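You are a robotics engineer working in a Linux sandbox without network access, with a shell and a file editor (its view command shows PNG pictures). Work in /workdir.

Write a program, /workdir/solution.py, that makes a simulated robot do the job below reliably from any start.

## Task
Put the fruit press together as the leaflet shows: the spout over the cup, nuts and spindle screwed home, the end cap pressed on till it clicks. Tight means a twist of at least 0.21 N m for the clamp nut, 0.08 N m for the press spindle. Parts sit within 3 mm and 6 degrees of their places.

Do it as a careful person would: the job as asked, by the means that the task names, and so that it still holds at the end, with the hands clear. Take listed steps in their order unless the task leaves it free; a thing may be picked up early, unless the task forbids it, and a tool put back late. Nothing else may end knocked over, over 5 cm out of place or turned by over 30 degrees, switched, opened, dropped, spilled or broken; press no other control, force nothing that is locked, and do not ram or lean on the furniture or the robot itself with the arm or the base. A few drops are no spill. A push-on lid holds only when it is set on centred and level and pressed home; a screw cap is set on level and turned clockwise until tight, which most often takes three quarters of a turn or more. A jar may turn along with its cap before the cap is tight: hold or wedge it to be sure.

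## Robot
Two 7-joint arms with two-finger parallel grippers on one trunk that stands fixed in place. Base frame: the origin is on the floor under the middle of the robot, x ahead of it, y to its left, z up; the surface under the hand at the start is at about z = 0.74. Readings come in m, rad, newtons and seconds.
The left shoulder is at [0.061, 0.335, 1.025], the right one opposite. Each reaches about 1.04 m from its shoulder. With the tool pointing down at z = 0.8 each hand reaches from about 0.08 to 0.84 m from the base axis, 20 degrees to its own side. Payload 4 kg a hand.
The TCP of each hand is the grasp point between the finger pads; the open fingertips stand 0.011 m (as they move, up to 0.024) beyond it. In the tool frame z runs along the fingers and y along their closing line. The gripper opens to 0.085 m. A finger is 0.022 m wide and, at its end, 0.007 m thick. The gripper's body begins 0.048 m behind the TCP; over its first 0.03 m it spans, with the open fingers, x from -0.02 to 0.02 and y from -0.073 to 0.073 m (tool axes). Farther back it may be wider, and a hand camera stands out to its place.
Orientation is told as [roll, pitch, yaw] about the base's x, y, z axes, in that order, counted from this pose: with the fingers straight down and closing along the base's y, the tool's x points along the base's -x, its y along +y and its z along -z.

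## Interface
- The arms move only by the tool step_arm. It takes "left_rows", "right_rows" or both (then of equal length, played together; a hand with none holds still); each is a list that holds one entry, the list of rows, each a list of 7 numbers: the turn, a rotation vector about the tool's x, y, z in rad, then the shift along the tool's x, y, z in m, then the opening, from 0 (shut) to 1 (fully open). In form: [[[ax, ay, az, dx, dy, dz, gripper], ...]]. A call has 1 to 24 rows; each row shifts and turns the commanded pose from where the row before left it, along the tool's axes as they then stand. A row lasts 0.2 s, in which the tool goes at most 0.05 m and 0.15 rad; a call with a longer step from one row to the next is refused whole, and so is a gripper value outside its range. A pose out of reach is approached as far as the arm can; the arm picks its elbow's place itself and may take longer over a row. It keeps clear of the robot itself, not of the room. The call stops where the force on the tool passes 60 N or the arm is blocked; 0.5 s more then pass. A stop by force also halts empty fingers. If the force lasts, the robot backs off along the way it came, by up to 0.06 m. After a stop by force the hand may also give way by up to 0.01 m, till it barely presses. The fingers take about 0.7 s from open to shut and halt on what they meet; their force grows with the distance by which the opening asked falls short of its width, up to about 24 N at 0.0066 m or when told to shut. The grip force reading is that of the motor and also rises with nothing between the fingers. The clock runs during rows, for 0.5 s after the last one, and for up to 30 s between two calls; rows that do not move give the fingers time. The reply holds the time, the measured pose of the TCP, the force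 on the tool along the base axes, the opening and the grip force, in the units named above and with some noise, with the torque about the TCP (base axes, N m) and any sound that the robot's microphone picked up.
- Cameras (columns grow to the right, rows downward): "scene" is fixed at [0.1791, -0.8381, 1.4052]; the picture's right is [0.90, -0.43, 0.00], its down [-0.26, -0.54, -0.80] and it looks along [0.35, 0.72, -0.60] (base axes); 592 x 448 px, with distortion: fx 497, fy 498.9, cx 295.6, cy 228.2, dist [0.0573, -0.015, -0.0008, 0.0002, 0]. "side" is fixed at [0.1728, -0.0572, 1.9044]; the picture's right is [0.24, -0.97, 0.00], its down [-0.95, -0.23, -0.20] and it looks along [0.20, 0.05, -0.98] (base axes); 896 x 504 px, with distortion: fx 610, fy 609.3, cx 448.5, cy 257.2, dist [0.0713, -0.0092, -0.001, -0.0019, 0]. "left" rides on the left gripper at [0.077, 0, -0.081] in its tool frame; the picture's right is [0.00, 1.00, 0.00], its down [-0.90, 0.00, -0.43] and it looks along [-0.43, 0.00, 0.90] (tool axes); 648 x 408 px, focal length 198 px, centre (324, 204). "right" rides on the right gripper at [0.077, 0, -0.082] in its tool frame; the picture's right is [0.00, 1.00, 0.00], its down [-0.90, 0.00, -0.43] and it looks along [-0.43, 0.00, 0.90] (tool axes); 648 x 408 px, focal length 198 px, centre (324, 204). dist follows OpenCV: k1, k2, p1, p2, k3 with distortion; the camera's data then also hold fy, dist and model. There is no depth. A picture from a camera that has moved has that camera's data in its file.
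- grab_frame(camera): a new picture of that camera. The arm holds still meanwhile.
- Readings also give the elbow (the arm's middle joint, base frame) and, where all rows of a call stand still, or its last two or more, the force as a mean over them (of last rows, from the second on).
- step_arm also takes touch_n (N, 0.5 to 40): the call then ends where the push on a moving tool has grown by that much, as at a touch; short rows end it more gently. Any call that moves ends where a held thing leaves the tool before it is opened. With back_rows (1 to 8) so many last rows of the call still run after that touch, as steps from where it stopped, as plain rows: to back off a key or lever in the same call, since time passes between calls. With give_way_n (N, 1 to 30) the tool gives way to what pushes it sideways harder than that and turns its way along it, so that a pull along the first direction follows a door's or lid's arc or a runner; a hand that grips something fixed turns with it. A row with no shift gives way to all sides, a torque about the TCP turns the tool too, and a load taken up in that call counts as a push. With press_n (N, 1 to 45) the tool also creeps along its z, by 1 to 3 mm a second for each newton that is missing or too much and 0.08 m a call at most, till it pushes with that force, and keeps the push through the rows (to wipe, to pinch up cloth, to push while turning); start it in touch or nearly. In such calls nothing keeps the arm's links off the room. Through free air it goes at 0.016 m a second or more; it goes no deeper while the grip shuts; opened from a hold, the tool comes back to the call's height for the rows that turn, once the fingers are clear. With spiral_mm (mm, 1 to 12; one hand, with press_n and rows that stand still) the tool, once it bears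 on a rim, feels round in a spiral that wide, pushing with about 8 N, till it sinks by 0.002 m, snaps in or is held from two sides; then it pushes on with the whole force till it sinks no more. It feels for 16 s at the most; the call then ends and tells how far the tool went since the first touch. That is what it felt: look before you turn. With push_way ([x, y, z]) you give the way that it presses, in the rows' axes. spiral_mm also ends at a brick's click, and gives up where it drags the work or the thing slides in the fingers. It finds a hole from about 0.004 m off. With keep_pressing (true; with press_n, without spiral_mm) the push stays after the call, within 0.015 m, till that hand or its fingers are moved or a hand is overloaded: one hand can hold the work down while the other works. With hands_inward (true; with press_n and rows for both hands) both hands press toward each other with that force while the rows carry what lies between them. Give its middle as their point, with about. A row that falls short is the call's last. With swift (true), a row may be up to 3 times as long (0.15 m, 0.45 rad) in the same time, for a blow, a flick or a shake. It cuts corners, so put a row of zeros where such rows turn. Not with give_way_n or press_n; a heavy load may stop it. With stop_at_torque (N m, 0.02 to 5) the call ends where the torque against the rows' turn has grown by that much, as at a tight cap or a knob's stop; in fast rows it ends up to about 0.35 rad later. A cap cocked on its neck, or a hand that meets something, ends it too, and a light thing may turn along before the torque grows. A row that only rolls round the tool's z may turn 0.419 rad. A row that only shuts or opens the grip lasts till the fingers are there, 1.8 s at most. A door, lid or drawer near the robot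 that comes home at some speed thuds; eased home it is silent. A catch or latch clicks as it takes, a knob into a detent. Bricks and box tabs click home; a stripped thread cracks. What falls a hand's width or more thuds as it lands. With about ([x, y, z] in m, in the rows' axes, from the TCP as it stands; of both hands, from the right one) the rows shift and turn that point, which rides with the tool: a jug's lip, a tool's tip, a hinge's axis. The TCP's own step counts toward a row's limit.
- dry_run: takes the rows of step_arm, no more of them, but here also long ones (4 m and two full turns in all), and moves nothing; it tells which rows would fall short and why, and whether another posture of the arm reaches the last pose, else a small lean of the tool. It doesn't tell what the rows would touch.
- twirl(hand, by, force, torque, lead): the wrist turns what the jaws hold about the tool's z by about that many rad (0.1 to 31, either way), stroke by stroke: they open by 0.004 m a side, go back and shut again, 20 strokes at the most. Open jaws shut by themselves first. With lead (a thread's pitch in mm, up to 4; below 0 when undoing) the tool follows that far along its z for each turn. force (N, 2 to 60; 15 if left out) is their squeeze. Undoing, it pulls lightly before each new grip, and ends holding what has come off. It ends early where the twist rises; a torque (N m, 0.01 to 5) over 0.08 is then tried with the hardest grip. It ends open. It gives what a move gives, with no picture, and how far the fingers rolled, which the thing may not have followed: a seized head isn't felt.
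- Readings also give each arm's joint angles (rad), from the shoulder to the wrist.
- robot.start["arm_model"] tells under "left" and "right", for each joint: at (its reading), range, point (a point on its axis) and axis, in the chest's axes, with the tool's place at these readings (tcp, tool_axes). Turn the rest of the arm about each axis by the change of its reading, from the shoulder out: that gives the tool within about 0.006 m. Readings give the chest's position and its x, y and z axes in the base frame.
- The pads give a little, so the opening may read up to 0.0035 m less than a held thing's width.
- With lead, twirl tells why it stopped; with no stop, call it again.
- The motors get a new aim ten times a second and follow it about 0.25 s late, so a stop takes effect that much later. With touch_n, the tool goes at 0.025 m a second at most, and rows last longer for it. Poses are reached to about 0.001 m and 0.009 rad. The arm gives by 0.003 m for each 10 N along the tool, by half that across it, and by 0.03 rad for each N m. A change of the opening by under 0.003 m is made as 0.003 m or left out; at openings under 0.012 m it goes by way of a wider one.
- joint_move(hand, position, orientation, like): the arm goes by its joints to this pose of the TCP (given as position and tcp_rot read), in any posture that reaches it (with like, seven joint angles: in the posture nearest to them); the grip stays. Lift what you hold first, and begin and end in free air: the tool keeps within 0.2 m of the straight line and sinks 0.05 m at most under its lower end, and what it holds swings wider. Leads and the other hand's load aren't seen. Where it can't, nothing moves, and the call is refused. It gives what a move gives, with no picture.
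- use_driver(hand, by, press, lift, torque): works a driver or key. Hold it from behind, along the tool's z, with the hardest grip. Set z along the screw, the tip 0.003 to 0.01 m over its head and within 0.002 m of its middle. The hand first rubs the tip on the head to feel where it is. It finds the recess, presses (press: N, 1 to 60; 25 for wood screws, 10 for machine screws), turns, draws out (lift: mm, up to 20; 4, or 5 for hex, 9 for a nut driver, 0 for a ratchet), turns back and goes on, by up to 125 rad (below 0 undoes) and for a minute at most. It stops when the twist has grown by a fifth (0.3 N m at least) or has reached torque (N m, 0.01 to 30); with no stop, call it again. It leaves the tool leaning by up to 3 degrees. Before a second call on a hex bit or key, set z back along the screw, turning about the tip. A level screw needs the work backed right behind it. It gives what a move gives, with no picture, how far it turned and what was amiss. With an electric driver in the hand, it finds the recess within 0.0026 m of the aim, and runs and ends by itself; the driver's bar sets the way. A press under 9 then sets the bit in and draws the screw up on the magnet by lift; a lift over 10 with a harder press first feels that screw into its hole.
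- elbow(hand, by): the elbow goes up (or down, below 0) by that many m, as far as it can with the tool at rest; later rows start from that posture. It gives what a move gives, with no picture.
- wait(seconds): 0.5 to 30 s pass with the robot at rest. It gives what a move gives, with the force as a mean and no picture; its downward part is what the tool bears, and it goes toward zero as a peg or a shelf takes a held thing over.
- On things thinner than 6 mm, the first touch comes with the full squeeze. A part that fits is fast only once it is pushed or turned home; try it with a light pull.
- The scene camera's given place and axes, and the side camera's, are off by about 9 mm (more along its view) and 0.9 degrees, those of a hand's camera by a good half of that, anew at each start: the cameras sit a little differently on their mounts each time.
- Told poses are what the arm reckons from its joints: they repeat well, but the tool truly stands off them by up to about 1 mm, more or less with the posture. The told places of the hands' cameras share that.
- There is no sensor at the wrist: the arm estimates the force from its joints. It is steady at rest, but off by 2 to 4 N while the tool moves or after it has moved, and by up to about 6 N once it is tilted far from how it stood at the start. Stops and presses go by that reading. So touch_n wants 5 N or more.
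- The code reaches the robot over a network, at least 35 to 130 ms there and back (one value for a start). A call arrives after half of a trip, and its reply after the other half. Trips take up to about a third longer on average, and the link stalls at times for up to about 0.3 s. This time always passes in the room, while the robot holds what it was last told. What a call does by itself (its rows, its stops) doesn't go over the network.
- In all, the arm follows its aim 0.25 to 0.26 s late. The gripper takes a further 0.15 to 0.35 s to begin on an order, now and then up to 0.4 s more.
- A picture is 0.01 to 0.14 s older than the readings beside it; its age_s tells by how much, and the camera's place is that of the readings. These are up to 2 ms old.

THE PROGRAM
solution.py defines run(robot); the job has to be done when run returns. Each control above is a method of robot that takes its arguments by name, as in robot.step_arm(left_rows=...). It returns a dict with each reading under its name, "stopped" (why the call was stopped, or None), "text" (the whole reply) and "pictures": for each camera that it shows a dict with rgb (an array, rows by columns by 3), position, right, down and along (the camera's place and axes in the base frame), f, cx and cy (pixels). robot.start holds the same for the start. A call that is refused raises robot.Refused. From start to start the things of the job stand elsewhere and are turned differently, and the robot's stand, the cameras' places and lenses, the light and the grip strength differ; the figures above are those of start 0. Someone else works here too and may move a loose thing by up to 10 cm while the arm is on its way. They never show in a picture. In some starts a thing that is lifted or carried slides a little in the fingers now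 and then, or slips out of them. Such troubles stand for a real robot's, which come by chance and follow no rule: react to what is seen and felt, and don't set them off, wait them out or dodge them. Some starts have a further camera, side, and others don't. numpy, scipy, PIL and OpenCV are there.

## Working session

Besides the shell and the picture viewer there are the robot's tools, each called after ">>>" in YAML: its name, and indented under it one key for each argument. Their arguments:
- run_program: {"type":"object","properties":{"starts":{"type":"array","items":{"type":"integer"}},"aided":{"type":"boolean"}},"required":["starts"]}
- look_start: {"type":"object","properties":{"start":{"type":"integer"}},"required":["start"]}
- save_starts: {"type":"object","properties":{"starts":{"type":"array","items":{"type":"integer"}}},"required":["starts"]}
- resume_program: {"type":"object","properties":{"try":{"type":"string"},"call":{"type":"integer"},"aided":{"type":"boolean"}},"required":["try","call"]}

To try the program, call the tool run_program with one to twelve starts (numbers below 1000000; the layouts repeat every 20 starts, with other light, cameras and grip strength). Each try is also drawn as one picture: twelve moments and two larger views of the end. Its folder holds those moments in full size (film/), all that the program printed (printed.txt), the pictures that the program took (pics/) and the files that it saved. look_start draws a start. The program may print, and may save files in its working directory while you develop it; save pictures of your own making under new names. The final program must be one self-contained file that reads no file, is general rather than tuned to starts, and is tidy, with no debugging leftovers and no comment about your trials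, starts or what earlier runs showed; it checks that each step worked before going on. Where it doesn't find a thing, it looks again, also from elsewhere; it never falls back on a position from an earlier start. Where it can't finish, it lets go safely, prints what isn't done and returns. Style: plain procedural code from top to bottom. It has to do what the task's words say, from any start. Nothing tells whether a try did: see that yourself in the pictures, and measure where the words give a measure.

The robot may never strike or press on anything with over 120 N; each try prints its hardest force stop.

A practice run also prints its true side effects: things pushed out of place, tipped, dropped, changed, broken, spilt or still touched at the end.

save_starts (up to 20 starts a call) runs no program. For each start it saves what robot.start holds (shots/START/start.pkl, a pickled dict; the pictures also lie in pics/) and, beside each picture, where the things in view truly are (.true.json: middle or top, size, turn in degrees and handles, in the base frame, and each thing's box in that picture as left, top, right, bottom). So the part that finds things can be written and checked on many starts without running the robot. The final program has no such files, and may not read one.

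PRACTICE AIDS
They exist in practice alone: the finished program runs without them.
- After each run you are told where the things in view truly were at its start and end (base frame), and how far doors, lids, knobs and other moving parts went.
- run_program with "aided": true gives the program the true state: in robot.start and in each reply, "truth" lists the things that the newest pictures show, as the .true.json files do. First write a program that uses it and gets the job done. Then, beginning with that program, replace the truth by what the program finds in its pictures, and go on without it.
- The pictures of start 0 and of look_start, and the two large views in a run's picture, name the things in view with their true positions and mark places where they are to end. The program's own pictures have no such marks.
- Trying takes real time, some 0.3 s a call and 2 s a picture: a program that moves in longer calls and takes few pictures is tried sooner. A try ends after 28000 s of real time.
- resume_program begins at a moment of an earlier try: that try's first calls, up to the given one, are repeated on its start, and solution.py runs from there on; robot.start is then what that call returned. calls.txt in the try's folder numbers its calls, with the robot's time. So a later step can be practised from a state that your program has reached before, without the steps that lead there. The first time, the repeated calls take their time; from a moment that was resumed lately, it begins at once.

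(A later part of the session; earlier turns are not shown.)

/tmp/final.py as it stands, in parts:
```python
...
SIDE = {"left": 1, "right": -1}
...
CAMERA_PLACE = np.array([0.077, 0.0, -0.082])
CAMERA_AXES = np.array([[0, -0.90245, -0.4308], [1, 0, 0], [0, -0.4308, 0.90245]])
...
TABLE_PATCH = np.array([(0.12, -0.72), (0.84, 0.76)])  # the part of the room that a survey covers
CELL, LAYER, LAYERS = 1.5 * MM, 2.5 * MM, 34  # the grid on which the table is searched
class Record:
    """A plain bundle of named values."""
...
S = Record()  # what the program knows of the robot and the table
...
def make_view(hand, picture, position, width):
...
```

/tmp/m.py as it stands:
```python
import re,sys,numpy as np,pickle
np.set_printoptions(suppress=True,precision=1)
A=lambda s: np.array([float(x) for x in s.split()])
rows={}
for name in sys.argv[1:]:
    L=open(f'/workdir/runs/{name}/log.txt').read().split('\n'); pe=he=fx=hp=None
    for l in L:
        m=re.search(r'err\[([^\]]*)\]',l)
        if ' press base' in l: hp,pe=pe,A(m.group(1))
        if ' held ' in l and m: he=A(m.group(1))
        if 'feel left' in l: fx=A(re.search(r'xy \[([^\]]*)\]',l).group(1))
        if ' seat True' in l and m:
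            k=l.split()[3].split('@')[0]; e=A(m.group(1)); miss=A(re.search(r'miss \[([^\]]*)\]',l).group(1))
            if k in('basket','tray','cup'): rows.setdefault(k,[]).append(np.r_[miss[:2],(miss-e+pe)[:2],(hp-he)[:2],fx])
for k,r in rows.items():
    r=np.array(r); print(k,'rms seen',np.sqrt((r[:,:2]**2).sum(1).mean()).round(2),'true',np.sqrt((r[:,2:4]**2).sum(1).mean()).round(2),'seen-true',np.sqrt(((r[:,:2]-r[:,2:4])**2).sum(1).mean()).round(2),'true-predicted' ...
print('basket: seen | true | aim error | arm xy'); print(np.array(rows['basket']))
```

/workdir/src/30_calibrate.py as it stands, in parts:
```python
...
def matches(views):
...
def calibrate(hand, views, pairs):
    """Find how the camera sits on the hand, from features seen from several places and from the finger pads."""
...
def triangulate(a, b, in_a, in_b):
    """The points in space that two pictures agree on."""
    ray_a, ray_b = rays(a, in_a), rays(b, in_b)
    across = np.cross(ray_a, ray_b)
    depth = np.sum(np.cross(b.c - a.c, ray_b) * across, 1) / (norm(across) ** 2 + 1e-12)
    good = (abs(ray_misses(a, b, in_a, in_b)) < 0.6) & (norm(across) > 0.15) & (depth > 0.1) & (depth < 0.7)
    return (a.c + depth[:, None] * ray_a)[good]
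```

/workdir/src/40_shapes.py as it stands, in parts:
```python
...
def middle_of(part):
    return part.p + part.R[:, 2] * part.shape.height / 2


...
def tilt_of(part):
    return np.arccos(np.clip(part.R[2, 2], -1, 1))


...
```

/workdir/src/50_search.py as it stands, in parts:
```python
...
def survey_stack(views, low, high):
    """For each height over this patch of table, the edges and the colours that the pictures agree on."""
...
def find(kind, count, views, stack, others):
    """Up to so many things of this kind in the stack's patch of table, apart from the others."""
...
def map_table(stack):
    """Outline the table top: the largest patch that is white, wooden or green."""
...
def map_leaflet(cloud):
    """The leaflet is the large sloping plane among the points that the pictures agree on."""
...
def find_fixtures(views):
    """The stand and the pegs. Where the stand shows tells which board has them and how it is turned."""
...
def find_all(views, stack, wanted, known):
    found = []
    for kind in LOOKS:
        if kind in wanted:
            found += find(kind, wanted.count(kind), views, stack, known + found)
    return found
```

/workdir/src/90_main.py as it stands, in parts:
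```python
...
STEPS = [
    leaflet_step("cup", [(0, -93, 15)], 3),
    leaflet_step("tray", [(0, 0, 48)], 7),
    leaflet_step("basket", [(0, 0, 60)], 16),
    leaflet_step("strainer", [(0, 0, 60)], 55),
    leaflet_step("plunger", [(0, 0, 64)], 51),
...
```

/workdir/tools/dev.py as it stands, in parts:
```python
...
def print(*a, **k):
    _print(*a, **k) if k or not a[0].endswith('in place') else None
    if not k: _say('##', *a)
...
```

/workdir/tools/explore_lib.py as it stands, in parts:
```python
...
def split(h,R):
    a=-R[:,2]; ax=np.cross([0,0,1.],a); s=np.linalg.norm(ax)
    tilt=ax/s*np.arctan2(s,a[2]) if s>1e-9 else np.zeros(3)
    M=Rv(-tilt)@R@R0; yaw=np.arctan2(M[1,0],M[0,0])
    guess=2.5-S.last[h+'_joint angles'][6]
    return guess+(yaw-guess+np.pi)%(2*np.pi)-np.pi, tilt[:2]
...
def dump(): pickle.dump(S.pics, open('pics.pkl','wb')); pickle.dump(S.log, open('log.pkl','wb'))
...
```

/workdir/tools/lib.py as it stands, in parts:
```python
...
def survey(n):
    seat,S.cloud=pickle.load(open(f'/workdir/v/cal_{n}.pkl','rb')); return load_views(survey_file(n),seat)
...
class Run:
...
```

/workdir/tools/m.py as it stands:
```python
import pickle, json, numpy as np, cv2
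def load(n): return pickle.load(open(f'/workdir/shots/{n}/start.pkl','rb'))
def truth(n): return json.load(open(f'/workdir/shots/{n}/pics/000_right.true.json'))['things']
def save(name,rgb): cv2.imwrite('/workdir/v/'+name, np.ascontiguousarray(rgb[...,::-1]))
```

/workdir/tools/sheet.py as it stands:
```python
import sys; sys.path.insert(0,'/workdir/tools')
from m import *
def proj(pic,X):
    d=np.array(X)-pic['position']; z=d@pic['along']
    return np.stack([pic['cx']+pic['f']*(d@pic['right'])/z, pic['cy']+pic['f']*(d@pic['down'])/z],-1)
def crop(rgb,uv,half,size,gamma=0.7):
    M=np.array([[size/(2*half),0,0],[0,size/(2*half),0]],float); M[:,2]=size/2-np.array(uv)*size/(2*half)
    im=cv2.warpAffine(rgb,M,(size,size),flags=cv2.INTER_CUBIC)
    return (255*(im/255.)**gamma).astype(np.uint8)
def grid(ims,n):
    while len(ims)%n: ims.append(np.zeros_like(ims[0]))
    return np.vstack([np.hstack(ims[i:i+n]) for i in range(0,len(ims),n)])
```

>>> run_program:
  starts: [100,103,106,109,112,115]
  aided: false

```text
start 100: the program ran to its end; ended at 1367 s after 626 calls; force stops 0; side effects: none; picture: runs/029_start100/film.png
truly, at the start (base frame, m): press base middle [0.494, 0.021, 0.837], turned 0.0 degrees; juice cup middle [0.533, -0.388, 0.768], turned 88.0 degrees; juice tray middle [0.572, 0.449, 0.763], turned -4.0 degrees; press basket middle [0.436, 0.264, 0.777], turned -97.0 degrees; strainer disc middle [0.407, 0.467, 0.756], turned 173.0 degrees; plunger middle [0.44, 0.373, 0.785], turned 90.0 degrees; yoke bar middle [0.609, -0.289, 0.758], turned -92.0 degrees; hand wheel middle [0.37, -0.302, 0.756], turned -23.0 degrees; spacer sleeve middle [0.583, -0.476, 0.77], turned 154.0 degrees; thick washer middle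 [0.355, -0.221, 0.752], turned 8.0 degrees; spacer sleeve middle [0.538, -0.241, 0.78], turned 88.0 degrees; thick washer middle [0.47, -0.239, 0.754], turned 88.0 degrees; press spindle middle [0.536, -0.311, 0.787], turned 88.0 degrees; end cap middle [0.442, -0.285, 0.759], turned 163.0 degrees; clamp nut middle [0.386, -0.441, 0.749], turned -122.0 degrees; clamp nut middle [0.586, -0.137, 0.751], turned -130.0 degrees
truly, at the end (base frame, m): press base middle [0.494, 0.02, 0.837], turned 0.0 degrees; juice cup middle [0.494, -0.042, 0.773], turned 178.0 degrees; juice tray middle [0.495, 0.036, 0.802], turned 1.0 degrees; press basket middle [0.495, 0.051, 0.827], turned -125.0 degrees; strainer disc middle [0.496, 0.051, 0.81], turned 83.0 degrees; plunger middle [0.495, 0.051, 0.839], turned 60.0 degrees; yoke bar middle [0.494, 0.05, 0.903], turned -180.0 degrees; hand wheel middle [0.494, 0.05, 0.933], turned 18.0 degrees; spacer sleeve middle [0.577, 0.05, 0.865], turned -129.0 degrees; thick washer middle [0.576, 0.05, 0.915], turned -20.0 degrees; spacer sleeve middle [0.412, 0.051, 0.865], turned 113.0 degrees; thick washer middle [0.413, 0.051, 0.915], turned 111.0 degrees; press spindle middle [0.494, 0.05, 0.912], turned 135.0 degrees; end cap middle [0.494, 0.05, 0.948], turned -151.0 degrees; clamp nut middle [0.412, 0.05, 0.928], turned -10.0 degrees; clamp nut middle [0.576, 0.051, 0.928], turned 176.0 degrees
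cup: in place
tray: in place
basket: in place
strainer: in place
plunger: in place
sleeve: in place
sleeve: in place
yoke: in place
washer: in place
washer: in place
nut: in place
nut: in place
spindle: in place
wheel: in place
cap: in place

start 103: the program ran to its end; ended at 1529 s after 686 calls; force stops 0; side effects: none; picture: runs/029_start103/film.png
truly, at the start (base frame, m): press base middle [0.545, 0.045, 0.837], turned -96.0 degrees; juice cup middle [0.539, -0.336, 0.768], turned 90.0 degrees; juice tray middle [0.647, 0.427, 0.762], turned 172.0 degrees; press basket middle [0.6, 0.275, 0.777], turned 102.0 degrees; strainer disc middle [0.423, 0.302, 0.76], turned 69.0 degrees; plunger middle [0.408, 0.45, 0.785], turned 49.0 degrees; yoke bar middle [0.607, -0.272, 0.758], turned 97.0 degrees; hand wheel middle [0.357, -0.341, 0.756], turned -93.0 degrees; spacer sleeve middle [0.408, -0.094, 0.78], turned 51.0 degrees; thick washer middle [0.335, -0.237, 0.744], turned 5.0 degrees; spacer sleeve middle [0.54, -0.189, 0.78], turned 90.0 degrees; thick washer middle [0.472, -0.189, 0.754], turned 90.0 degrees; press spindle middle [0.512, -0.228, 0.764], turned -121.0 degrees; end cap middle [0.459, -0.256, 0.759], turned 90.0 degrees; clamp nut middle [0.411, -0.422, 0.749], turned -62.0 degrees; clamp nut middle [0.394, 0.062, 0.749], turned 173.0 degrees
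truly, at the end (base frame, m): press base middle [0.545, 0.045, 0.837], turned -96.0 degrees; juice cup middle [0.483, 0.052, 0.773], turned 158.0 degrees; juice tray middle [0.561, 0.043, 0.802], turned -96.0 degrees; press basket middle [0.574, 0.041, 0.827], turned 80.0 degrees; strainer disc middle [0.575, 0.041, 0.81], turned 33.0 degrees; plunger middle [0.574, 0.041, 0.839], turned -2.0 degrees; yoke bar middle [0.575, 0.043, 0.903], turned 84.0 degrees; hand wheel middle [0.575, 0.043, 0.933], turned -51.0 degrees; spacer sleeve middle [0.584, 0.123, 0.865], turned 76.0 degrees; thick washer middle [0.567, -0.04, 0.915], turned -30.0 degrees; spacer sleeve middle [0.566, -0.04, 0.865], turned 90.0 degrees; thick washer middle [0.583, 0.123, 0.915], turned 114.0 degrees; press spindle middle [0.575, 0.043, 0.912], turned -114.0 degrees; end cap middle [0.575, 0.043, 0.948], turned 114.0 degrees; clamp nut middle [0.566, -0.039, 0.928], turned -56.0 degrees; clamp nut middle [0.583, 0.124, 0.928], turned -178.0 degrees
cup: in place
tray: in place
basket: in place
strainer: in place
plunger: in place
sleeve: in place
sleeve: in place
yoke: in place
washer: in place
washer: in place
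nut: in place
nut: in place
spindle: in place
wheel: in place
cap: in place

start 106: the program ran to its end; ended at 1584 s after 748 calls; force stops 0; side effects: none; picture: runs/029_start106/film.png
truly, at the start (base frame, m): press base middle [0.49, 0.098, 0.837], turned -88.0 degrees; juice cup middle [0.468, -0.284, 0.768], turned -130.0 degrees; juice tray middle [0.339, 0.521, 0.762], turned 95.0 degrees; press basket middle [0.537, 0.299, 0.777], turned 46.0 degrees; strainer disc middle [0.321, 0.096, 0.75], turned 111.0 degrees; plunger middle [0.365, 0.403, 0.785], turned -173.0 degrees; yoke bar middle [0.56, -0.19, 0.758], turned -90.0 degrees; hand wheel middle [0.474, -0.418, 0.746], turned 137.0 degrees; spacer sleeve middle [0.583, -0.065, 0.78], turned 56.0 degrees; thick washer middle [0.532, -0.045, 0.751], turned -119.0 degrees; spacer sleeve middle [0.436, -0.13, 0.78], turned 153.0 degrees; thick washer middle [0.393, -0.135, 0.754], turned 100.0 degrees; press spindle middle [0.438, -0.172, 0.764], turned 11.0 degrees; end cap middle [0.484, -0.184, 0.759], turned -93.0 degrees; clamp nut middle [0.338, -0.139, 0.759], turned -87.0 degrees; clamp nut middle [0.298, -0.2, 0.753], turned -55.0 degrees
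truly, at the end (base frame, m): press base middle [0.49, 0.098, 0.837], turned -88.0 degrees; juice cup middle [0.427, 0.096, 0.773], turned -112.0 degrees; juice tray middle [0.506, 0.098, 0.802], turned -88.0 degrees; press basket middle [0.52, 0.099, 0.827], turned 17.0 degrees; strainer disc middle [0.521, 0.099, 0.81], turned 99.0 degrees; plunger middle [0.52, 0.099, 0.839], turned 145.0 degrees; yoke bar middle [0.52, 0.099, 0.903], turned -88.0 degrees; hand wheel middle [0.52, 0.099, 0.933], turned 171.0 degrees; spacer sleeve middle [0.517, 0.181, 0.865], turned 70.0 degrees; thick washer middle [0.522, 0.017, 0.915], turned -81.0 degrees; spacer sleeve middle [0.523, 0.017, 0.865], turned 153.0 degrees; thick washer middle [0.518, 0.181, 0.915], turned 116.0 degrees; press spindle middle [0.52, 0.099, 0.912], turned 104.0 degrees; end cap middle [0.52, 0.099, 0.948], turned -137.0 degrees; clamp nut middle [0.517, 0.181, 0.928], turned -53.0 degrees; clamp nut middle [0.523, 0.017, 0.928], turned 87.0 degrees
cup: in place
tray: in place
basket: in place
strainer: in place
plunger: in place
sleeve: in place
sleeve: the sleeve is not between the fingers
sleeve: in place
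yoke: in place
washer: in place
washer: in place
nut: in place
nut: in place
spindle: in place
wheel: in place
cap: the cap is not where it was
cap: in place

start 109: the program ran to its end; ended at 1577 s after 718 calls; force stops 0; side effects: none; picture: runs/029_start109/film.png
truly, at the start (base frame, m): press base middle [0.419, 0.063, 0.837], turned -13.0 degrees; juice cup middle [0.488, -0.342, 0.768], turned 90.0 degrees; juice tray middle [0.561, 0.42, 0.764], turned -86.0 degrees; press basket middle [0.537, 0.262, 0.777], turned -101.0 degrees; strainer disc middle [0.389, 0.265, 0.76], turned 61.0 degrees; plunger middle [0.382, 0.417, 0.785], turned 87.0 degrees; yoke bar middle [0.56, -0.24, 0.758], turned -90.0 degrees; hand wheel middle [0.395, -0.383, 0.755], turned -109.0 degrees; spacer sleeve middle [0.602, -0.078, 0.77], turned -37.0 degrees; thick washer middle [0.312, -0.426, 0.744], turned -48.0 degrees; spacer sleeve middle [0.506, -0.184, 0.78], turned -83.0 degrees; thick washer middle [0.422, -0.184, 0.754], turned -103.0 degrees; press spindle middle [0.458, -0.285, 0.764], turned -134.0 degrees; end cap middle [0.412, -0.289, 0.759], turned -124.0 degrees; clamp nut middle [0.484, -0.089, 0.751], turned -73.0 degrees; clamp nut middle [0.342, -0.271, 0.759], turned 67.0 degrees
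truly, at the end (base frame, m): press base middle [0.419, 0.063, 0.837], turned -13.0 degrees; juice cup middle [0.404, 0.002, 0.773], turned -178.0 degrees; juice tray middle [0.424, 0.079, 0.802], turned -13.0 degrees; press basket middle [0.426, 0.093, 0.827], turned -128.0 degrees; strainer disc middle [0.427, 0.093, 0.81], turned 17.0 degrees; plunger middle [0.427, 0.094, 0.839], turned 25.0 degrees; yoke bar middle [0.426, 0.092, 0.903], turned 167.0 degrees; hand wheel middle [0.426, 0.092, 0.933], turned -26.0 degrees; spacer sleeve middle [0.506, 0.074, 0.865], turned -34.0 degrees; thick washer middle [0.345, 0.111, 0.915], turned 76.0 degrees; spacer sleeve middle [0.346, 0.112, 0.865], turned -37.0 degrees; thick washer middle [0.506, 0.073, 0.915], turned -71.0 degrees; press spindle middle [0.426, 0.092, 0.912], turned -87.0 degrees; end cap middle [0.426, 0.092, 0.949], turned -76.0 degrees; clamp nut middle [0.346, 0.111, 0.928], turned -87.0 degrees; clamp nut middle [0.506, 0.074, 0.928], turned 88.0 degrees
cup: in place
tray: in place
basket: in place
strainer: in place
plunger: the left hand has met something (stopped in row 8 (left hand): the held thing left the tool; the commanded pose is now the measured one)
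plunger: the plunger has slipped out of the fingers
plunger: in place
sleeve: in place
sleeve: in place
yoke: in place
washer: in place
washer: in place
nut: in place
nut: in place
spindle: in place
wheel: in place
cap: in place

start 112: the program ran to its end; ended at 1632 s after 804 calls; force stops 0; side effects: none; picture: runs/029_start112/film.png
truly, at the start (base frame, m): press base middle [0.456, 0.037, 0.837], turned 2.0 degrees; juice cup middle [0.447, -0.328, 0.768], turned 92.0 degrees; juice tray middle [0.542, 0.476, 0.759], turned 89.0 degrees; press basket middle [0.534, 0.338, 0.777], turned 60.0 degrees; strainer disc middle [0.33, 0.333, 0.76], turned 153.0 degrees; plunger middle [0.368, 0.46, 0.785], turned 126.0 degrees; yoke bar middle [0.514, -0.223, 0.758], turned -88.0 degrees; hand wheel middle [0.273, -0.423, 0.746], turned -5.0 degrees; spacer sleeve middle [0.458, -0.425, 0.77], turned 174.0 degrees; thick washer middle [0.27, 0.135, 0.744], turned -43.0 degrees; spacer sleeve middle [0.441, -0.181, 0.78], turned 92.0 degrees; thick washer middle [0.346, -0.185, 0.754], turned 179.0 degrees; press spindle middle [0.396, -0.187, 0.764], turned 34.0 degrees; end cap middle [0.363, -0.251, 0.759], turned 92.0 degrees; clamp nut middle [0.254, -0.28, 0.751], turned -152.0 degrees; clamp nut middle [0.262, -0.029, 0.749], turned -141.0 degrees
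truly, at the end (base frame, m): press base middle [0.456, 0.037, 0.837], turned 2.0 degrees; juice cup middle [0.458, -0.026, 0.773], turned 98.0 degrees; juice tray middle [0.455, 0.054, 0.802], turned 2.0 degrees; press basket middle [0.455, 0.068, 0.827], turned 33.0 degrees; strainer disc middle [0.455, 0.069, 0.81], turned 144.0 degrees; plunger middle [0.454, 0.068, 0.839], turned 39.0 degrees; yoke bar middle [0.455, 0.067, 0.903], turned -178.0 degrees; hand wheel middle [0.454, 0.066, 0.933], turned 48.0 degrees; spacer sleeve middle [0.373, 0.064, 0.865], turned -109.0 degrees; thick washer middle [0.372, 0.064, 0.915], turned -66.0 degrees; spacer sleeve middle [0.536, 0.07, 0.865], turned 131.0 degrees; thick washer middle [0.536, 0.07, 0.915], turned 174.0 degrees; press spindle middle [0.455, 0.067, 0.912], turned 45.0 degrees; end cap middle [0.455, 0.067, 0.948], turned 113.0 degrees; clamp nut middle [0.373, 0.064, 0.928], turned -128.0 degrees; clamp nut middle [0.537, 0.07, 0.928], turned -129.0 degrees
cup: in place
tray: in place
basket: in place
strainer: the strainer is not where it was
strainer: in place
plunger: the left hand has met something (stopped in row 6 (left hand): the held thing left the tool; the commanded pose is now the measured one)
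plunger: the plunger has slipped out of the fingers
plunger: in place
sleeve: in place
sleeve: in place
yoke: in place
washer: in place
washer: in place
nut: in place
nut: in place
spindle: in place
wheel: in place
cap: the left hand has met something (stopped in row 8 (left hand): the held thing left the tool; the commanded pose is now the measured one)
cap: the cap has slipped out of the fingers
cap: in place

start 115: the program ran to its end; ended at 1307 s after 693 calls; force stops 0; side effects: none; picture: runs/029_start115/film.png
truly, at the start (base frame, m): press base middle [0.55, 0.036, 0.837], turned -97.0 degrees; juice cup middle [0.538, -0.342, 0.768], turned 90.0 degrees; juice tray middle [0.617, 0.468, 0.763], turned 20.0 degrees; press basket middle [0.623, 0.252, 0.777], turned 2.0 degrees; strainer disc middle [0.369, 0.143, 0.75], turned -113.0 degrees; plunger middle [0.421, 0.368, 0.785], turned 27.0 degrees; yoke bar middle [0.61, -0.24, 0.758], turned -90.0 degrees; hand wheel middle [0.356, -0.329, 0.756], turned 102.0 degrees; spacer sleeve middle [0.406, -0.422, 0.75], turned 2.0 degrees; thick washer middle [0.332, 0.055, 0.744], turned 162.0 degrees; spacer sleeve middle [0.458, -0.208, 0.78], turned 51.0 degrees; thick washer middle [0.443, -0.254, 0.754], turned 46.0 degrees; press spindle middle [0.538, -0.265, 0.787], turned 90.0 degrees; end cap middle [0.484, -0.26, 0.759], turned -107.0 degrees; clamp nut middle [0.546, -0.412, 0.749], turned -98.0 degrees; clamp nut middle [0.394, -0.014, 0.749], turned 165.0 degrees
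truly, at the end (base frame, m): press base middle [0.55, 0.036, 0.837], turned -97.0 degrees; juice cup middle [0.538, -0.342, 0.768], turned 90.0 degrees; juice tray middle [0.617, 0.468, 0.763], turned 20.0 degrees; press basket middle [0.623, 0.252, 0.777], turned 2.0 degrees; strainer disc middle [0.369, 0.143, 0.75], turned -113.0 degrees; plunger middle [0.421, 0.368, 0.785], turned 27.0 degrees; yoke bar middle [0.61, -0.24, 0.758], turned -90.0 degrees; hand wheel middle [0.356, -0.329, 0.756], turned 102.0 degrees; spacer sleeve middle [0.406, -0.422, 0.75], turned 2.0 degrees; thick washer middle [0.332, 0.055, 0.744], turned 162.0 degrees; spacer sleeve middle [0.458, -0.208, 0.78], turned 51.0 degrees; thick washer middle [0.443, -0.254, 0.754], turned 46.0 degrees; press spindle middle [0.538, -0.265, 0.787], turned 90.0 degrees; end cap middle [0.484, -0.26, 0.759], turned -107.0 degrees; clamp nut middle [0.546, -0.412, 0.749], turned -98.0 degrees; clamp nut middle [0.394, -0.014, 0.749], turned 165.0 degrees
cup: the cup is not where it was
cup: the cup is not where it was
cup: the cup is not where it was
cup: the cup is not where it was
cup: the cup is not where it was
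cup: the cup is not where it was
cup: the cup is not where it was
cup: the cup is not where it was
cup: the cup is not where it was
cup: the cup is not where it was
cup: the cup is not where it was
cup: the cup is not where it was
cup: the cup is not where it was
cup: the cup is not where it was
Not done: cup, tray, basket, strainer, plunger, sleeve, sleeve, yoke, washer, washer, nut, nut, spindle, wheel, cap
```

```bash
cd /workdir && ls runs/029_start115 && ls runs/029_start115/pics | head -8 && ls runs/029_start115/pics | wc -l && head -120 runs/029_start115/calls.txt | cut -c1-110 | tail -70; cat tools/lib.py
```

```text
calls.txt
film
film.png
pics
printed.txt
solution.py
000_left.json
000_left.png
000_right.json
000_right.png
000_scene.json
000_scene.png
000_side.json
000_side.png
558
51 65.8 s step_arm
52 65.9 s grab_frame
53 67.5 s step_arm
54 67.6 s grab_frame
55 71.0 s step_arm
56 71.1 s grab_frame
57 72.2 s step_arm
58 77.6 s joint_move
59 78.6 s step_arm
60 108.7 s dry_run
61 108.8 s dry_run
62 112.3 s step_arm
63 112.4 s grab_frame
64 114.6 s step_arm
65 114.7 s grab_frame
66 116.9 s step_arm
67 117.0 s grab_frame
68 119.0 s step_arm
69 119.1 s grab_frame
70 120.4 s step_arm
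71 121.4 s step_arm
72 123.8 s step_arm
73 123.8 s grab_frame
74 125.8 s step_arm
75 125.9 s grab_frame
76 128.0 s step_arm
77 128.0 s grab_frame
78 130.1 s step_arm
79 130.1 s grab_frame
80 132.4 s step_arm
81 132.4 s grab_frame
82 136.2 s step_arm
83 136.3 s grab_frame
84 138.6 s step_arm
85 138.6 s grab_frame
86 140.8 s step_arm
87 140.9 s grab_frame
88 143.0 s step_arm
89 143.1 s grab_frame
90 144.5 s step_arm
91 145.5 s step_arm
92 147.9 s step_arm
93 147.9 s grab_frame
94 149.9 s step_arm
95 150.0 s grab_frame
96 152.0 s step_arm
97 152.1 s grab_frame
98 154.1 s step_arm
99 154.2 s grab_frame
100 156.4 s step_arm
101 156.5 s grab_frame
102 167.5 s step_arm
103 168.2 s joint_move
104 169.2 s step_arm
105 172.0 s step_arm
106 172.1 s grab_frame
107 175.1 s step_arm
108 175.2 s grab_frame
109 178.0 s step_arm
110 179.0 s step_arm
111 179.1 s grab_frame
112 181.1 s step_arm
113 181.2 s grab_frame
114 183.4 s step_arm
115 183.5 s grab_frame
116 186.5 s step_arm
117 186.6 s grab_frame
118 189.6 s step_arm
119 189.7 s grab_frame
120 195.0 s step_arm
import sys, glob, pickle, time, json, os; sys.path.insert(0,'/workdir/tools')
exec(''.join(open(f).read() for f in sorted(glob.glob('/workdir/src/*.py'))))
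from sheet import crop, grid, save
from m import truth
np.set_printoptions(suppress=True,linewidth=200,precision=3)
cv2.setNumThreads(1); S.base=S.lost=None; S.fixtures=[]
def survey_file(n): return f"/workdir/runs/{'006' if n<9 else '007'}_start{n}/views.pkl"
def load_views(f,seat=None):
    S.seat=seat or {h:np.zeros(6) for h in SIDE}; S.table=0.74; V=[]
    for d in pickle.load(open(f,'rb')):
        v=make_view(d['hand'],d['picture'],d['position'],d['width']); v.tag=d['tag']; v.n=len(V); V.append(v)
    return V
def survey(n):
    seat,S.cloud=pickle.load(open(f'/workdir/v/cal_{n}.pkl','rb')); return load_views(survey_file(n),seat)
NAMES={'press base':'base','juice cup':'cup','juice tray':'tray','press basket':'basket','strainer disc':'strainer','plunger':'plunger','yoke bar':'yoke','hand wheel':'wheel','spacer sleeve':'sleeve','thick washer':'washer','press spindle':'spindle','end cap':'cap','clamp nut':'nut'}
def true_parts(n):
    out=[]
    for t in truth(n):
        k=NAMES[t['name']]; R=spin(np.radians(t['yaw'])); c=np.array(t['centre'])+R@[0,{'base':0.03,'tray':0.014}.get(k,0),0]
        p=part_at(k,c-UP*SHAPES[k].height/2,R); p.tilt=t['tilt']; p.mid=c; p.t=t
        if t['tilt']==0: p.p[2]=t['foot_top_z'][0]; p.mid=middle_of(p)
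        out.append(p)
    return out
def overlay(v,parts,size=300,half=None,gamma=0.7,text='',dots=True):
    p=parts[0]; m=middle_of(p); uv=project(v,m); half=half or max(p.shape.radius,p.shape.height/2)*1.35*v.f/((m-v.c)@v.C[:,2])+3
    im=crop((tone_of(v)**2*200).clip(0,255).astype(np.uint8),uv,half,size,gamma)
    for q,col in zip(parts,[(255,0,255),(0,255,255),(255,255,0)]*9):
        if dots:
            for x in (project(v,edges_in(v,q)[0])-uv)*size/2/half+size/2: cv2.circle(im,tuple((x*8).round().astype(int)),8,col,-1,cv2.LINE_AA,3)
    cv2.putText(im,text,(3,12),0,0.4,(0,0,255),1); return im
def close_views(V,p,n=99):
    m=middle_of(p); W=[v for v in V if shown(v,m[None])[0]]
    return sorted(W,key=lambda v:norm(v.c-m))[:n]
def old_views():
    S.seat=pickle.load(open('/workdir/v/cal2.pkl','rb')); V=[]
    for f in ('003','004'):
        for d in pickle.load(open(f'/workdir/runs/{f}_start2/pics.pkl','rb')):
            V.append(make_view(d['hand'],d['pic'],d['pose'][0],0.085))
    return V
_d=open('/workdir/tools/dev.py').read(); exec(_d[_d.index('def _rich'):_d.index('def _vs')])
_NAMES=NAMES; exec(_d[_d.index('def _vs'):_d.index('def _wrap')])
class Run:
    def __init__(s,name): s.L=pickle.load(open(f'/workdir/runs/{name}/views.pkl','rb')); S.table=0.74; s.seat=s.L[-1]['state']['seat']
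    def __getitem__(s,i):
        global _truth
        d=s.L[i]; vars(S).update(_rich(d['state'])); S.seat=s.seat; pic=dict(d['picture']); pic['rgb']=cv2.imdecode(pic['rgb'],1); _truth=d['truth']
        v=make_view(d['hand'],pic,d['position'],d['width']); v.n=i; v.tag=d['tag']; v.truth=d['truth']; return v
def sheet(run,ids,half=130,size=330,at=(324,230),cols=4):
    R=Run(run); ims=[]
    for i in ids:
        v=R[i]; im=crop(v.rgb,at,half,size); cv2.putText(im,f"{i} {''.join(v.tag)}",(4,14),0,0.45,(255,255,0),1); ims.append(im)
    save('a.png',grid(ims,min(cols,len(ims))))
```

View /workdir/runs/029_start115/film.png

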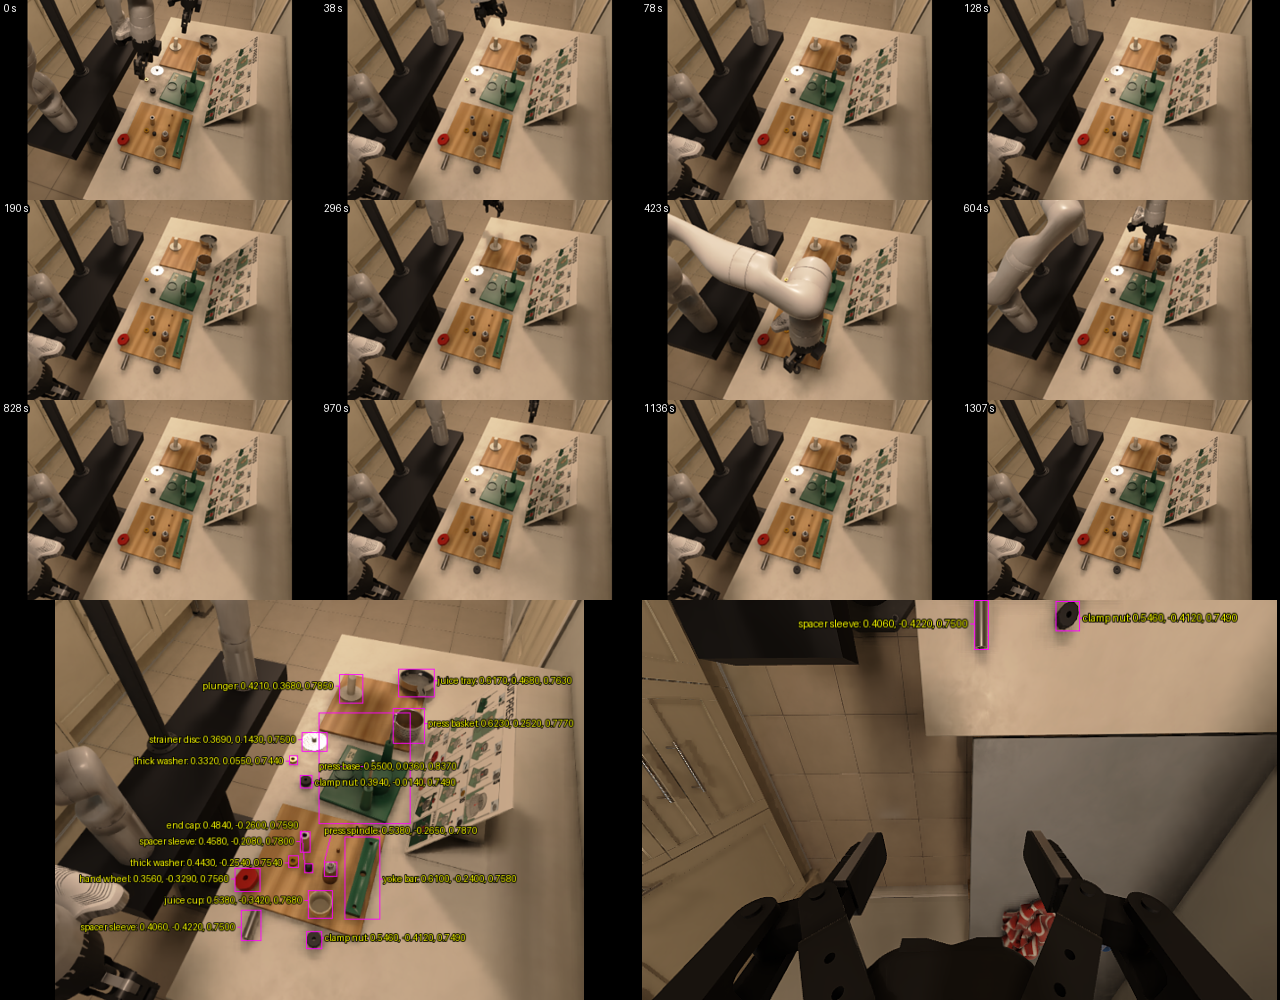

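```bash
cd /workdir && ls runs/029_start115/pics | sed -n 9,70p | grep png | tr '\n' ' '; cat runs/029_start115/pics/001_left.json; cat /tmp/s.py; cat tools/sheet.py
```

```text
010_left.png 012_left.png 014_left.png 018_left.png 020_left.png 022_left.png 026_left.png 029_left.png 032_left.png 034_left.png 037_left.png 043_right.png 046_right.png 048_right.png 050_right.png 053_right.png 055_right.png 057_right.png 060_right.png 062_right.png 064_right.png 067_right.png 076_left.png 079_left.png 081_left.png 083_left.png 088_left.png 090_left.png 093_left.png 095_left.png 097_left.png exec(open('/workdir/tools/lib.py').read())
ALL=[s.kind for s in STEPS]
for n in map(int,sys.argv[1:]):
    t0=time.time(); S.base=S.lost=None; S.fixtures=[]; S.boards=[]
    if os.environ.get('CAL'):
        V=load_views(survey_file(n)); cloud=[]
        for h in SIDE:
            W=[v for v in V if v.hand==h]; pairs=matches(W); calibrate(h,W,pairs); cloud+=[triangulate(*p) for p in pairs]
        pickle.dump((S.seat,np.vstack(cloud)),open(f'v/cal_{n}.pkl','wb'))
    V=survey(n); T=true_parts(n); st=survey_stack(V,*TABLE_PATCH)
    map_table(st); map_leaflet(S.cloud); S.boards=find('board',2,V,st,[]); S.base=find('base',1,V,st,[])[0]; S.fixtures=find_fixtures(V); F=[S.base]+find_all(V,st,ALL,[S.base]); s=f'{n} {time.time()-t0:.0f}s:'; worst=0
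    for p in T:
        c=[q for q in F if q.kind==p.kind]; q=min(c,key=lambda q:norm(middle_of(q)-p.mid)) if c else None
        if q is None: s+=f' {p.kind}/{p.tilt} NONE;'; continue
        d=norm(middle_of(q)-p.mid)*1e3; dt=np.degrees(tilt_of(q))-p.tilt; dy=np.degrees(wrap(yaw_of(q.R)-yaw_of(p.R),PI if p.kind=='yoke' else 2*PI)) if p.kind in('base','yoke','tray') else 0
        if d>2.8 or abs(dt)>4 or abs(dy)>2.5 or q.score<1.2*LOOKS[q.kind][0]: s+=f' {p.kind}/{p.tilt} d{d:.1f} t{dt:.0f} y{dy:.0f} s{q.score:.2f};'
    print(s,flush=True)
    pickle.dump(([(q.kind,q.p,q.R,q.score) for q in F+S.fixtures+S.boards],S.table_top,S.leaflet,S.behind_leaflet,None),open(f'v/found{n}.pkl','wb'))
import sys; sys.path.insert(0,'/workdir/tools')
from m import *
def proj(pic,X):
    d=np.array(X)-pic['position']; z=d@pic['along']
    return np.stack([pic['cx']+pic['f']*(d@pic['right'])/z, pic['cy']+pic['f']*(d@pic['down'])/z],-1)
def crop(rgb,uv,half,size,gamma=0.7):
    M=np.array([[size/(2*half),0,0],[0,size/(2*half),0]],float); M[:,2]=size/2-np.array(uv)*size/(2*half)
    im=cv2.warpAffine(rgb,M,(size,size),flags=cv2.INTER_CUBIC)
    return (255*(im/255.)**gamma).astype(np.uint8)
def grid(ims,n):
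    while len(ims)%n: ims.append(np.zeros_like(ims[0]))
    return np.vstack([np.hstack(ims[i:i+n]) for i in range(0,len(ims),n)])cat: runs/029_start115/pics/001_left.json: No such file or directory
```

```bash
cd /workdir && cat runs/029_start115/pics/010_left.json; echo; cat >> tools/lib.py <<'EOF'

def pic_views(name,count=None,first=0):
    """views of an unaided run, from its pics folder"""
    S.table=0.74; S.seat=getattr(S,'seat',None) or {h:np.zeros(6) for h in SIDE}; V=[]
    fs=[f for f in sorted(glob.glob(f'/workdir/runs/{name}/pics/*.png'),key=lambda f:int(os.path.basename(f).split('_')[0])) if not os.path.basename(f).startswith('000')]
    for f in fs[first:None if count is None else first+count]:
        j=json.load(open(f[:-4]+'.json')); j['rgb']=cv2.imread(f)[...,::-1].copy(); h=f.split('_')[-1][:-4]
        A=np.stack([j['right'],j['down'],j['along']],1)@CAMERA_AXES.T
        v=make_view(h,j,np.array(j['position'])-A@(CAMERA_PLACE-[0,0,0 if h=='right' else -0.001]),0.085); v.file=os.path.basename(f); V.append(v)
    return V
EOF
cat > /tmp/u.py <<'EOF'
exec(open('/workdir/tools/lib.py').read())
V=pic_views(sys.argv[1],22); S.boards=[]; cloud=[]
for h in SIDE:
    W=[v for v in V if v.hand==h]; pairs=matches(W); calibrate(h,W,pairs); cloud+=[triangulate(*p) for p in pairs]
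print(S.seat)
st=survey_stack(V,*TABLE_PATCH); map_table(st); map_leaflet(np.vstack(cloud)); S.boards=find('board',2,V,st,[]); S.base=find('base',1,V,st,[])[0]; S.fixtures=find_fixtures(V)
F=find_all(V,st,[s.kind for s in STEPS],[S.base])
for p in S.boards+[S.base]+F: print(p.kind,middle_of(p),round(np.degrees(tilt_of(p))),round(p.score,2))
print(S.table_top.round(2).tolist())
pickle.dump((S.seat,np.vstack(cloud)),open('/tmp/u.pkl','wb'))
cv2.imwrite('v/a.png',(st.ground[::-1,::-1,::-1]**2*200).clip(0,255).astype(np.uint8))
EOF
python /tmp/u.py 029_start115
```

```text
{"position": [0.3279, 0.5162, 1.0611], "right": [-0.5672, 0.8236, 0.0013], "down": [0.7439, 0.5117, 0.43], "along": [0.3534, 0.2449, -0.9029], "f": 198.4, "cx": 324.0, "cy": 204.0, "age_s": 0.034}
{'left': array([ 0.009, -0.003, -0.008, -0.005,  0.005, -0.007]), 'right': array([-0.002,  0.003, -0.004, -0.008,  0.003,  0.009])}
board [0.51  0.327 0.745] 0 0.67
base [0.58  0.033 0.837] 0 0.55
plunger [0.421 0.369 0.785] 0 0.67
strainer [0.369 0.144 0.75 ] 0 0.5
basket [0.623 0.253 0.777] 0 0.53
tray [0.612 0.481 0.761] 9 0.47
cup [0.283 0.593 0.764] 94 0.3
washer [0.332 0.056 0.744] 0 0.67
nut [ 0.394 -0.013  0.749] 0 0.56
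sleeve [ 0.458 -0.207  0.78 ] 0 0.62
[[0.15, 0.76], [0.49, 0.76], [0.84, 0.7], [0.84, 0.29], [0.83, 0.18], [0.83, 0.15], [0.31, -0.35], [0.3, -0.35], [0.15, 0.64], [0.15, 0.65]]
```

View /workdir/v/a.png

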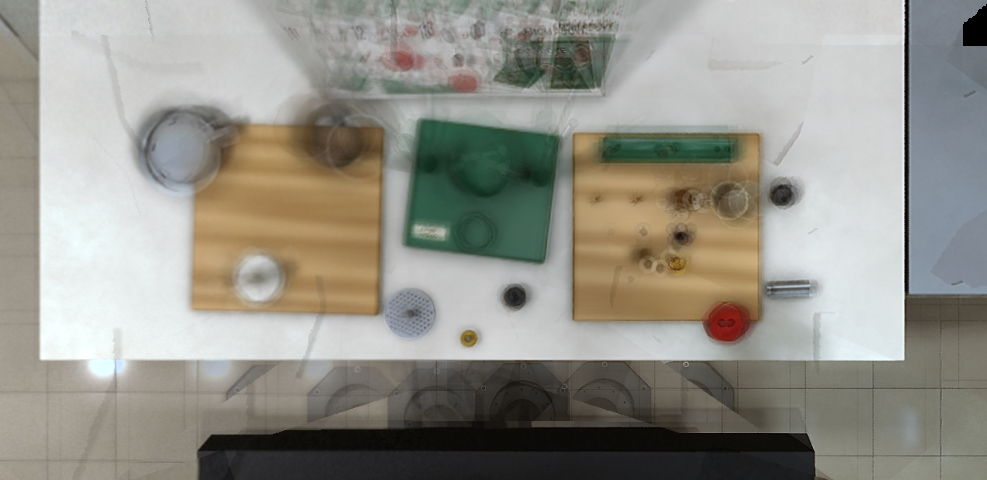

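```bash
cd /workdir && cat > /tmp/g.py <<'EOF'
exec(open('/workdir/tools/lib.py').read())
os.makedirs('v/ground',exist_ok=True)
def ground(V):
    global LAYERS
    LAYERS=3; st=survey_stack(V,*TABLE_PATCH); return st.ground,st.edges[0]
def from_pkl(name):
    R=Run(name); return [R[i] for i in range(22)]
jobs=[(f'a{n}',lambda n=n:survey(n)) for n in range(20)]
for d in sorted(glob.glob('runs/0[12]*_start*')):
    name=os.path.basename(d); n=int(name.split('start')[1])
    if n>=20 and len(glob.glob(d+'/pics/*.png'))>60 and not any(j[0]==f'b{n}' for j in jobs):
        def f(name=name):
            S.seat=None; V=pic_views(name,22)
            for h in SIDE:
                W=[v for v in V if v.hand==h]; assert len(W)==11; calibrate(h,W,matches(W))
            pickle.dump(S.seat,open(f'v/ground/seat_{name}.pkl','wb'))
            return V
        jobs.append((f'b{n}',f))
for key,f in jobs[int(sys.argv[1])::2]:
    if os.path.exists(f'v/ground/{key}.pkl'): continue
    try: pickle.dump(ground(f()),open(f'v/ground/{key}.pkl','wb'))
    except Exception as e: print(key,'fail',repr(e)[:80])
EOF
(python /tmp/g.py 0 & python /tmp/g.py 1; wait); ls v/ground | grep -v seat | tr '\n' ' '
```

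```text
a0.pkl a1.pkl a10.pkl a11.pkl a12.pkl a13.pkl a14.pkl a15.pkl a16.pkl a17.pkl a18.pkl a19.pkl a2.pkl a3.pkl a4.pkl a5.pkl a6.pkl a7.pkl a8.pkl a9.pkl b100.pkl b103.pkl b106.pkl b109.pkl b112.pkl b115.pkl b20.pkl b22.pkl b24.pkl b27.pkl b28.pkl b29.pkl b30.pkl b31.pkl b32.pkl b33.pkl b34.pkl b35.pkl b37.pkl b38.pkl b39.pkl b42.pkl b47.pkl b48.pkl b56.pkl b58.pkl 
```

```bash
cd /workdir && cat > /tmp/g2.py <<'EOF'
exec(open('/workdir/tools/lib.py').read())
ims=[]
for f in sorted(glob.glob('v/ground/[ab]*.pkl'),key=lambda f:int(os.path.basename(f)[1:-4])):
    g,e=pickle.load(open(f,'rb')); map_table(Record(ground=g,low=TABLE_PATCH[0]))
    im=(g**2*200).clip(0,255).astype(np.uint8)[...,::-1].copy()
    cv2.polylines(im,[np.round((S.table_top-TABLE_PATCH[0])/CELL)[:,::-1].astype(np.int32)],True,(255,0,255),5)
    im=cv2.resize(im[::-1,::-1],None,fx=.28,fy=.28,interpolation=cv2.INTER_AREA); cv2.putText(im,os.path.basename(f)[:-4],(3,12),0,.45,(0,0,255),1); ims.append(im)
cv2.imwrite('v/a.png',grid(ims,6))
EOF
python /tmp/g2.py
```

```text
(no output)
```

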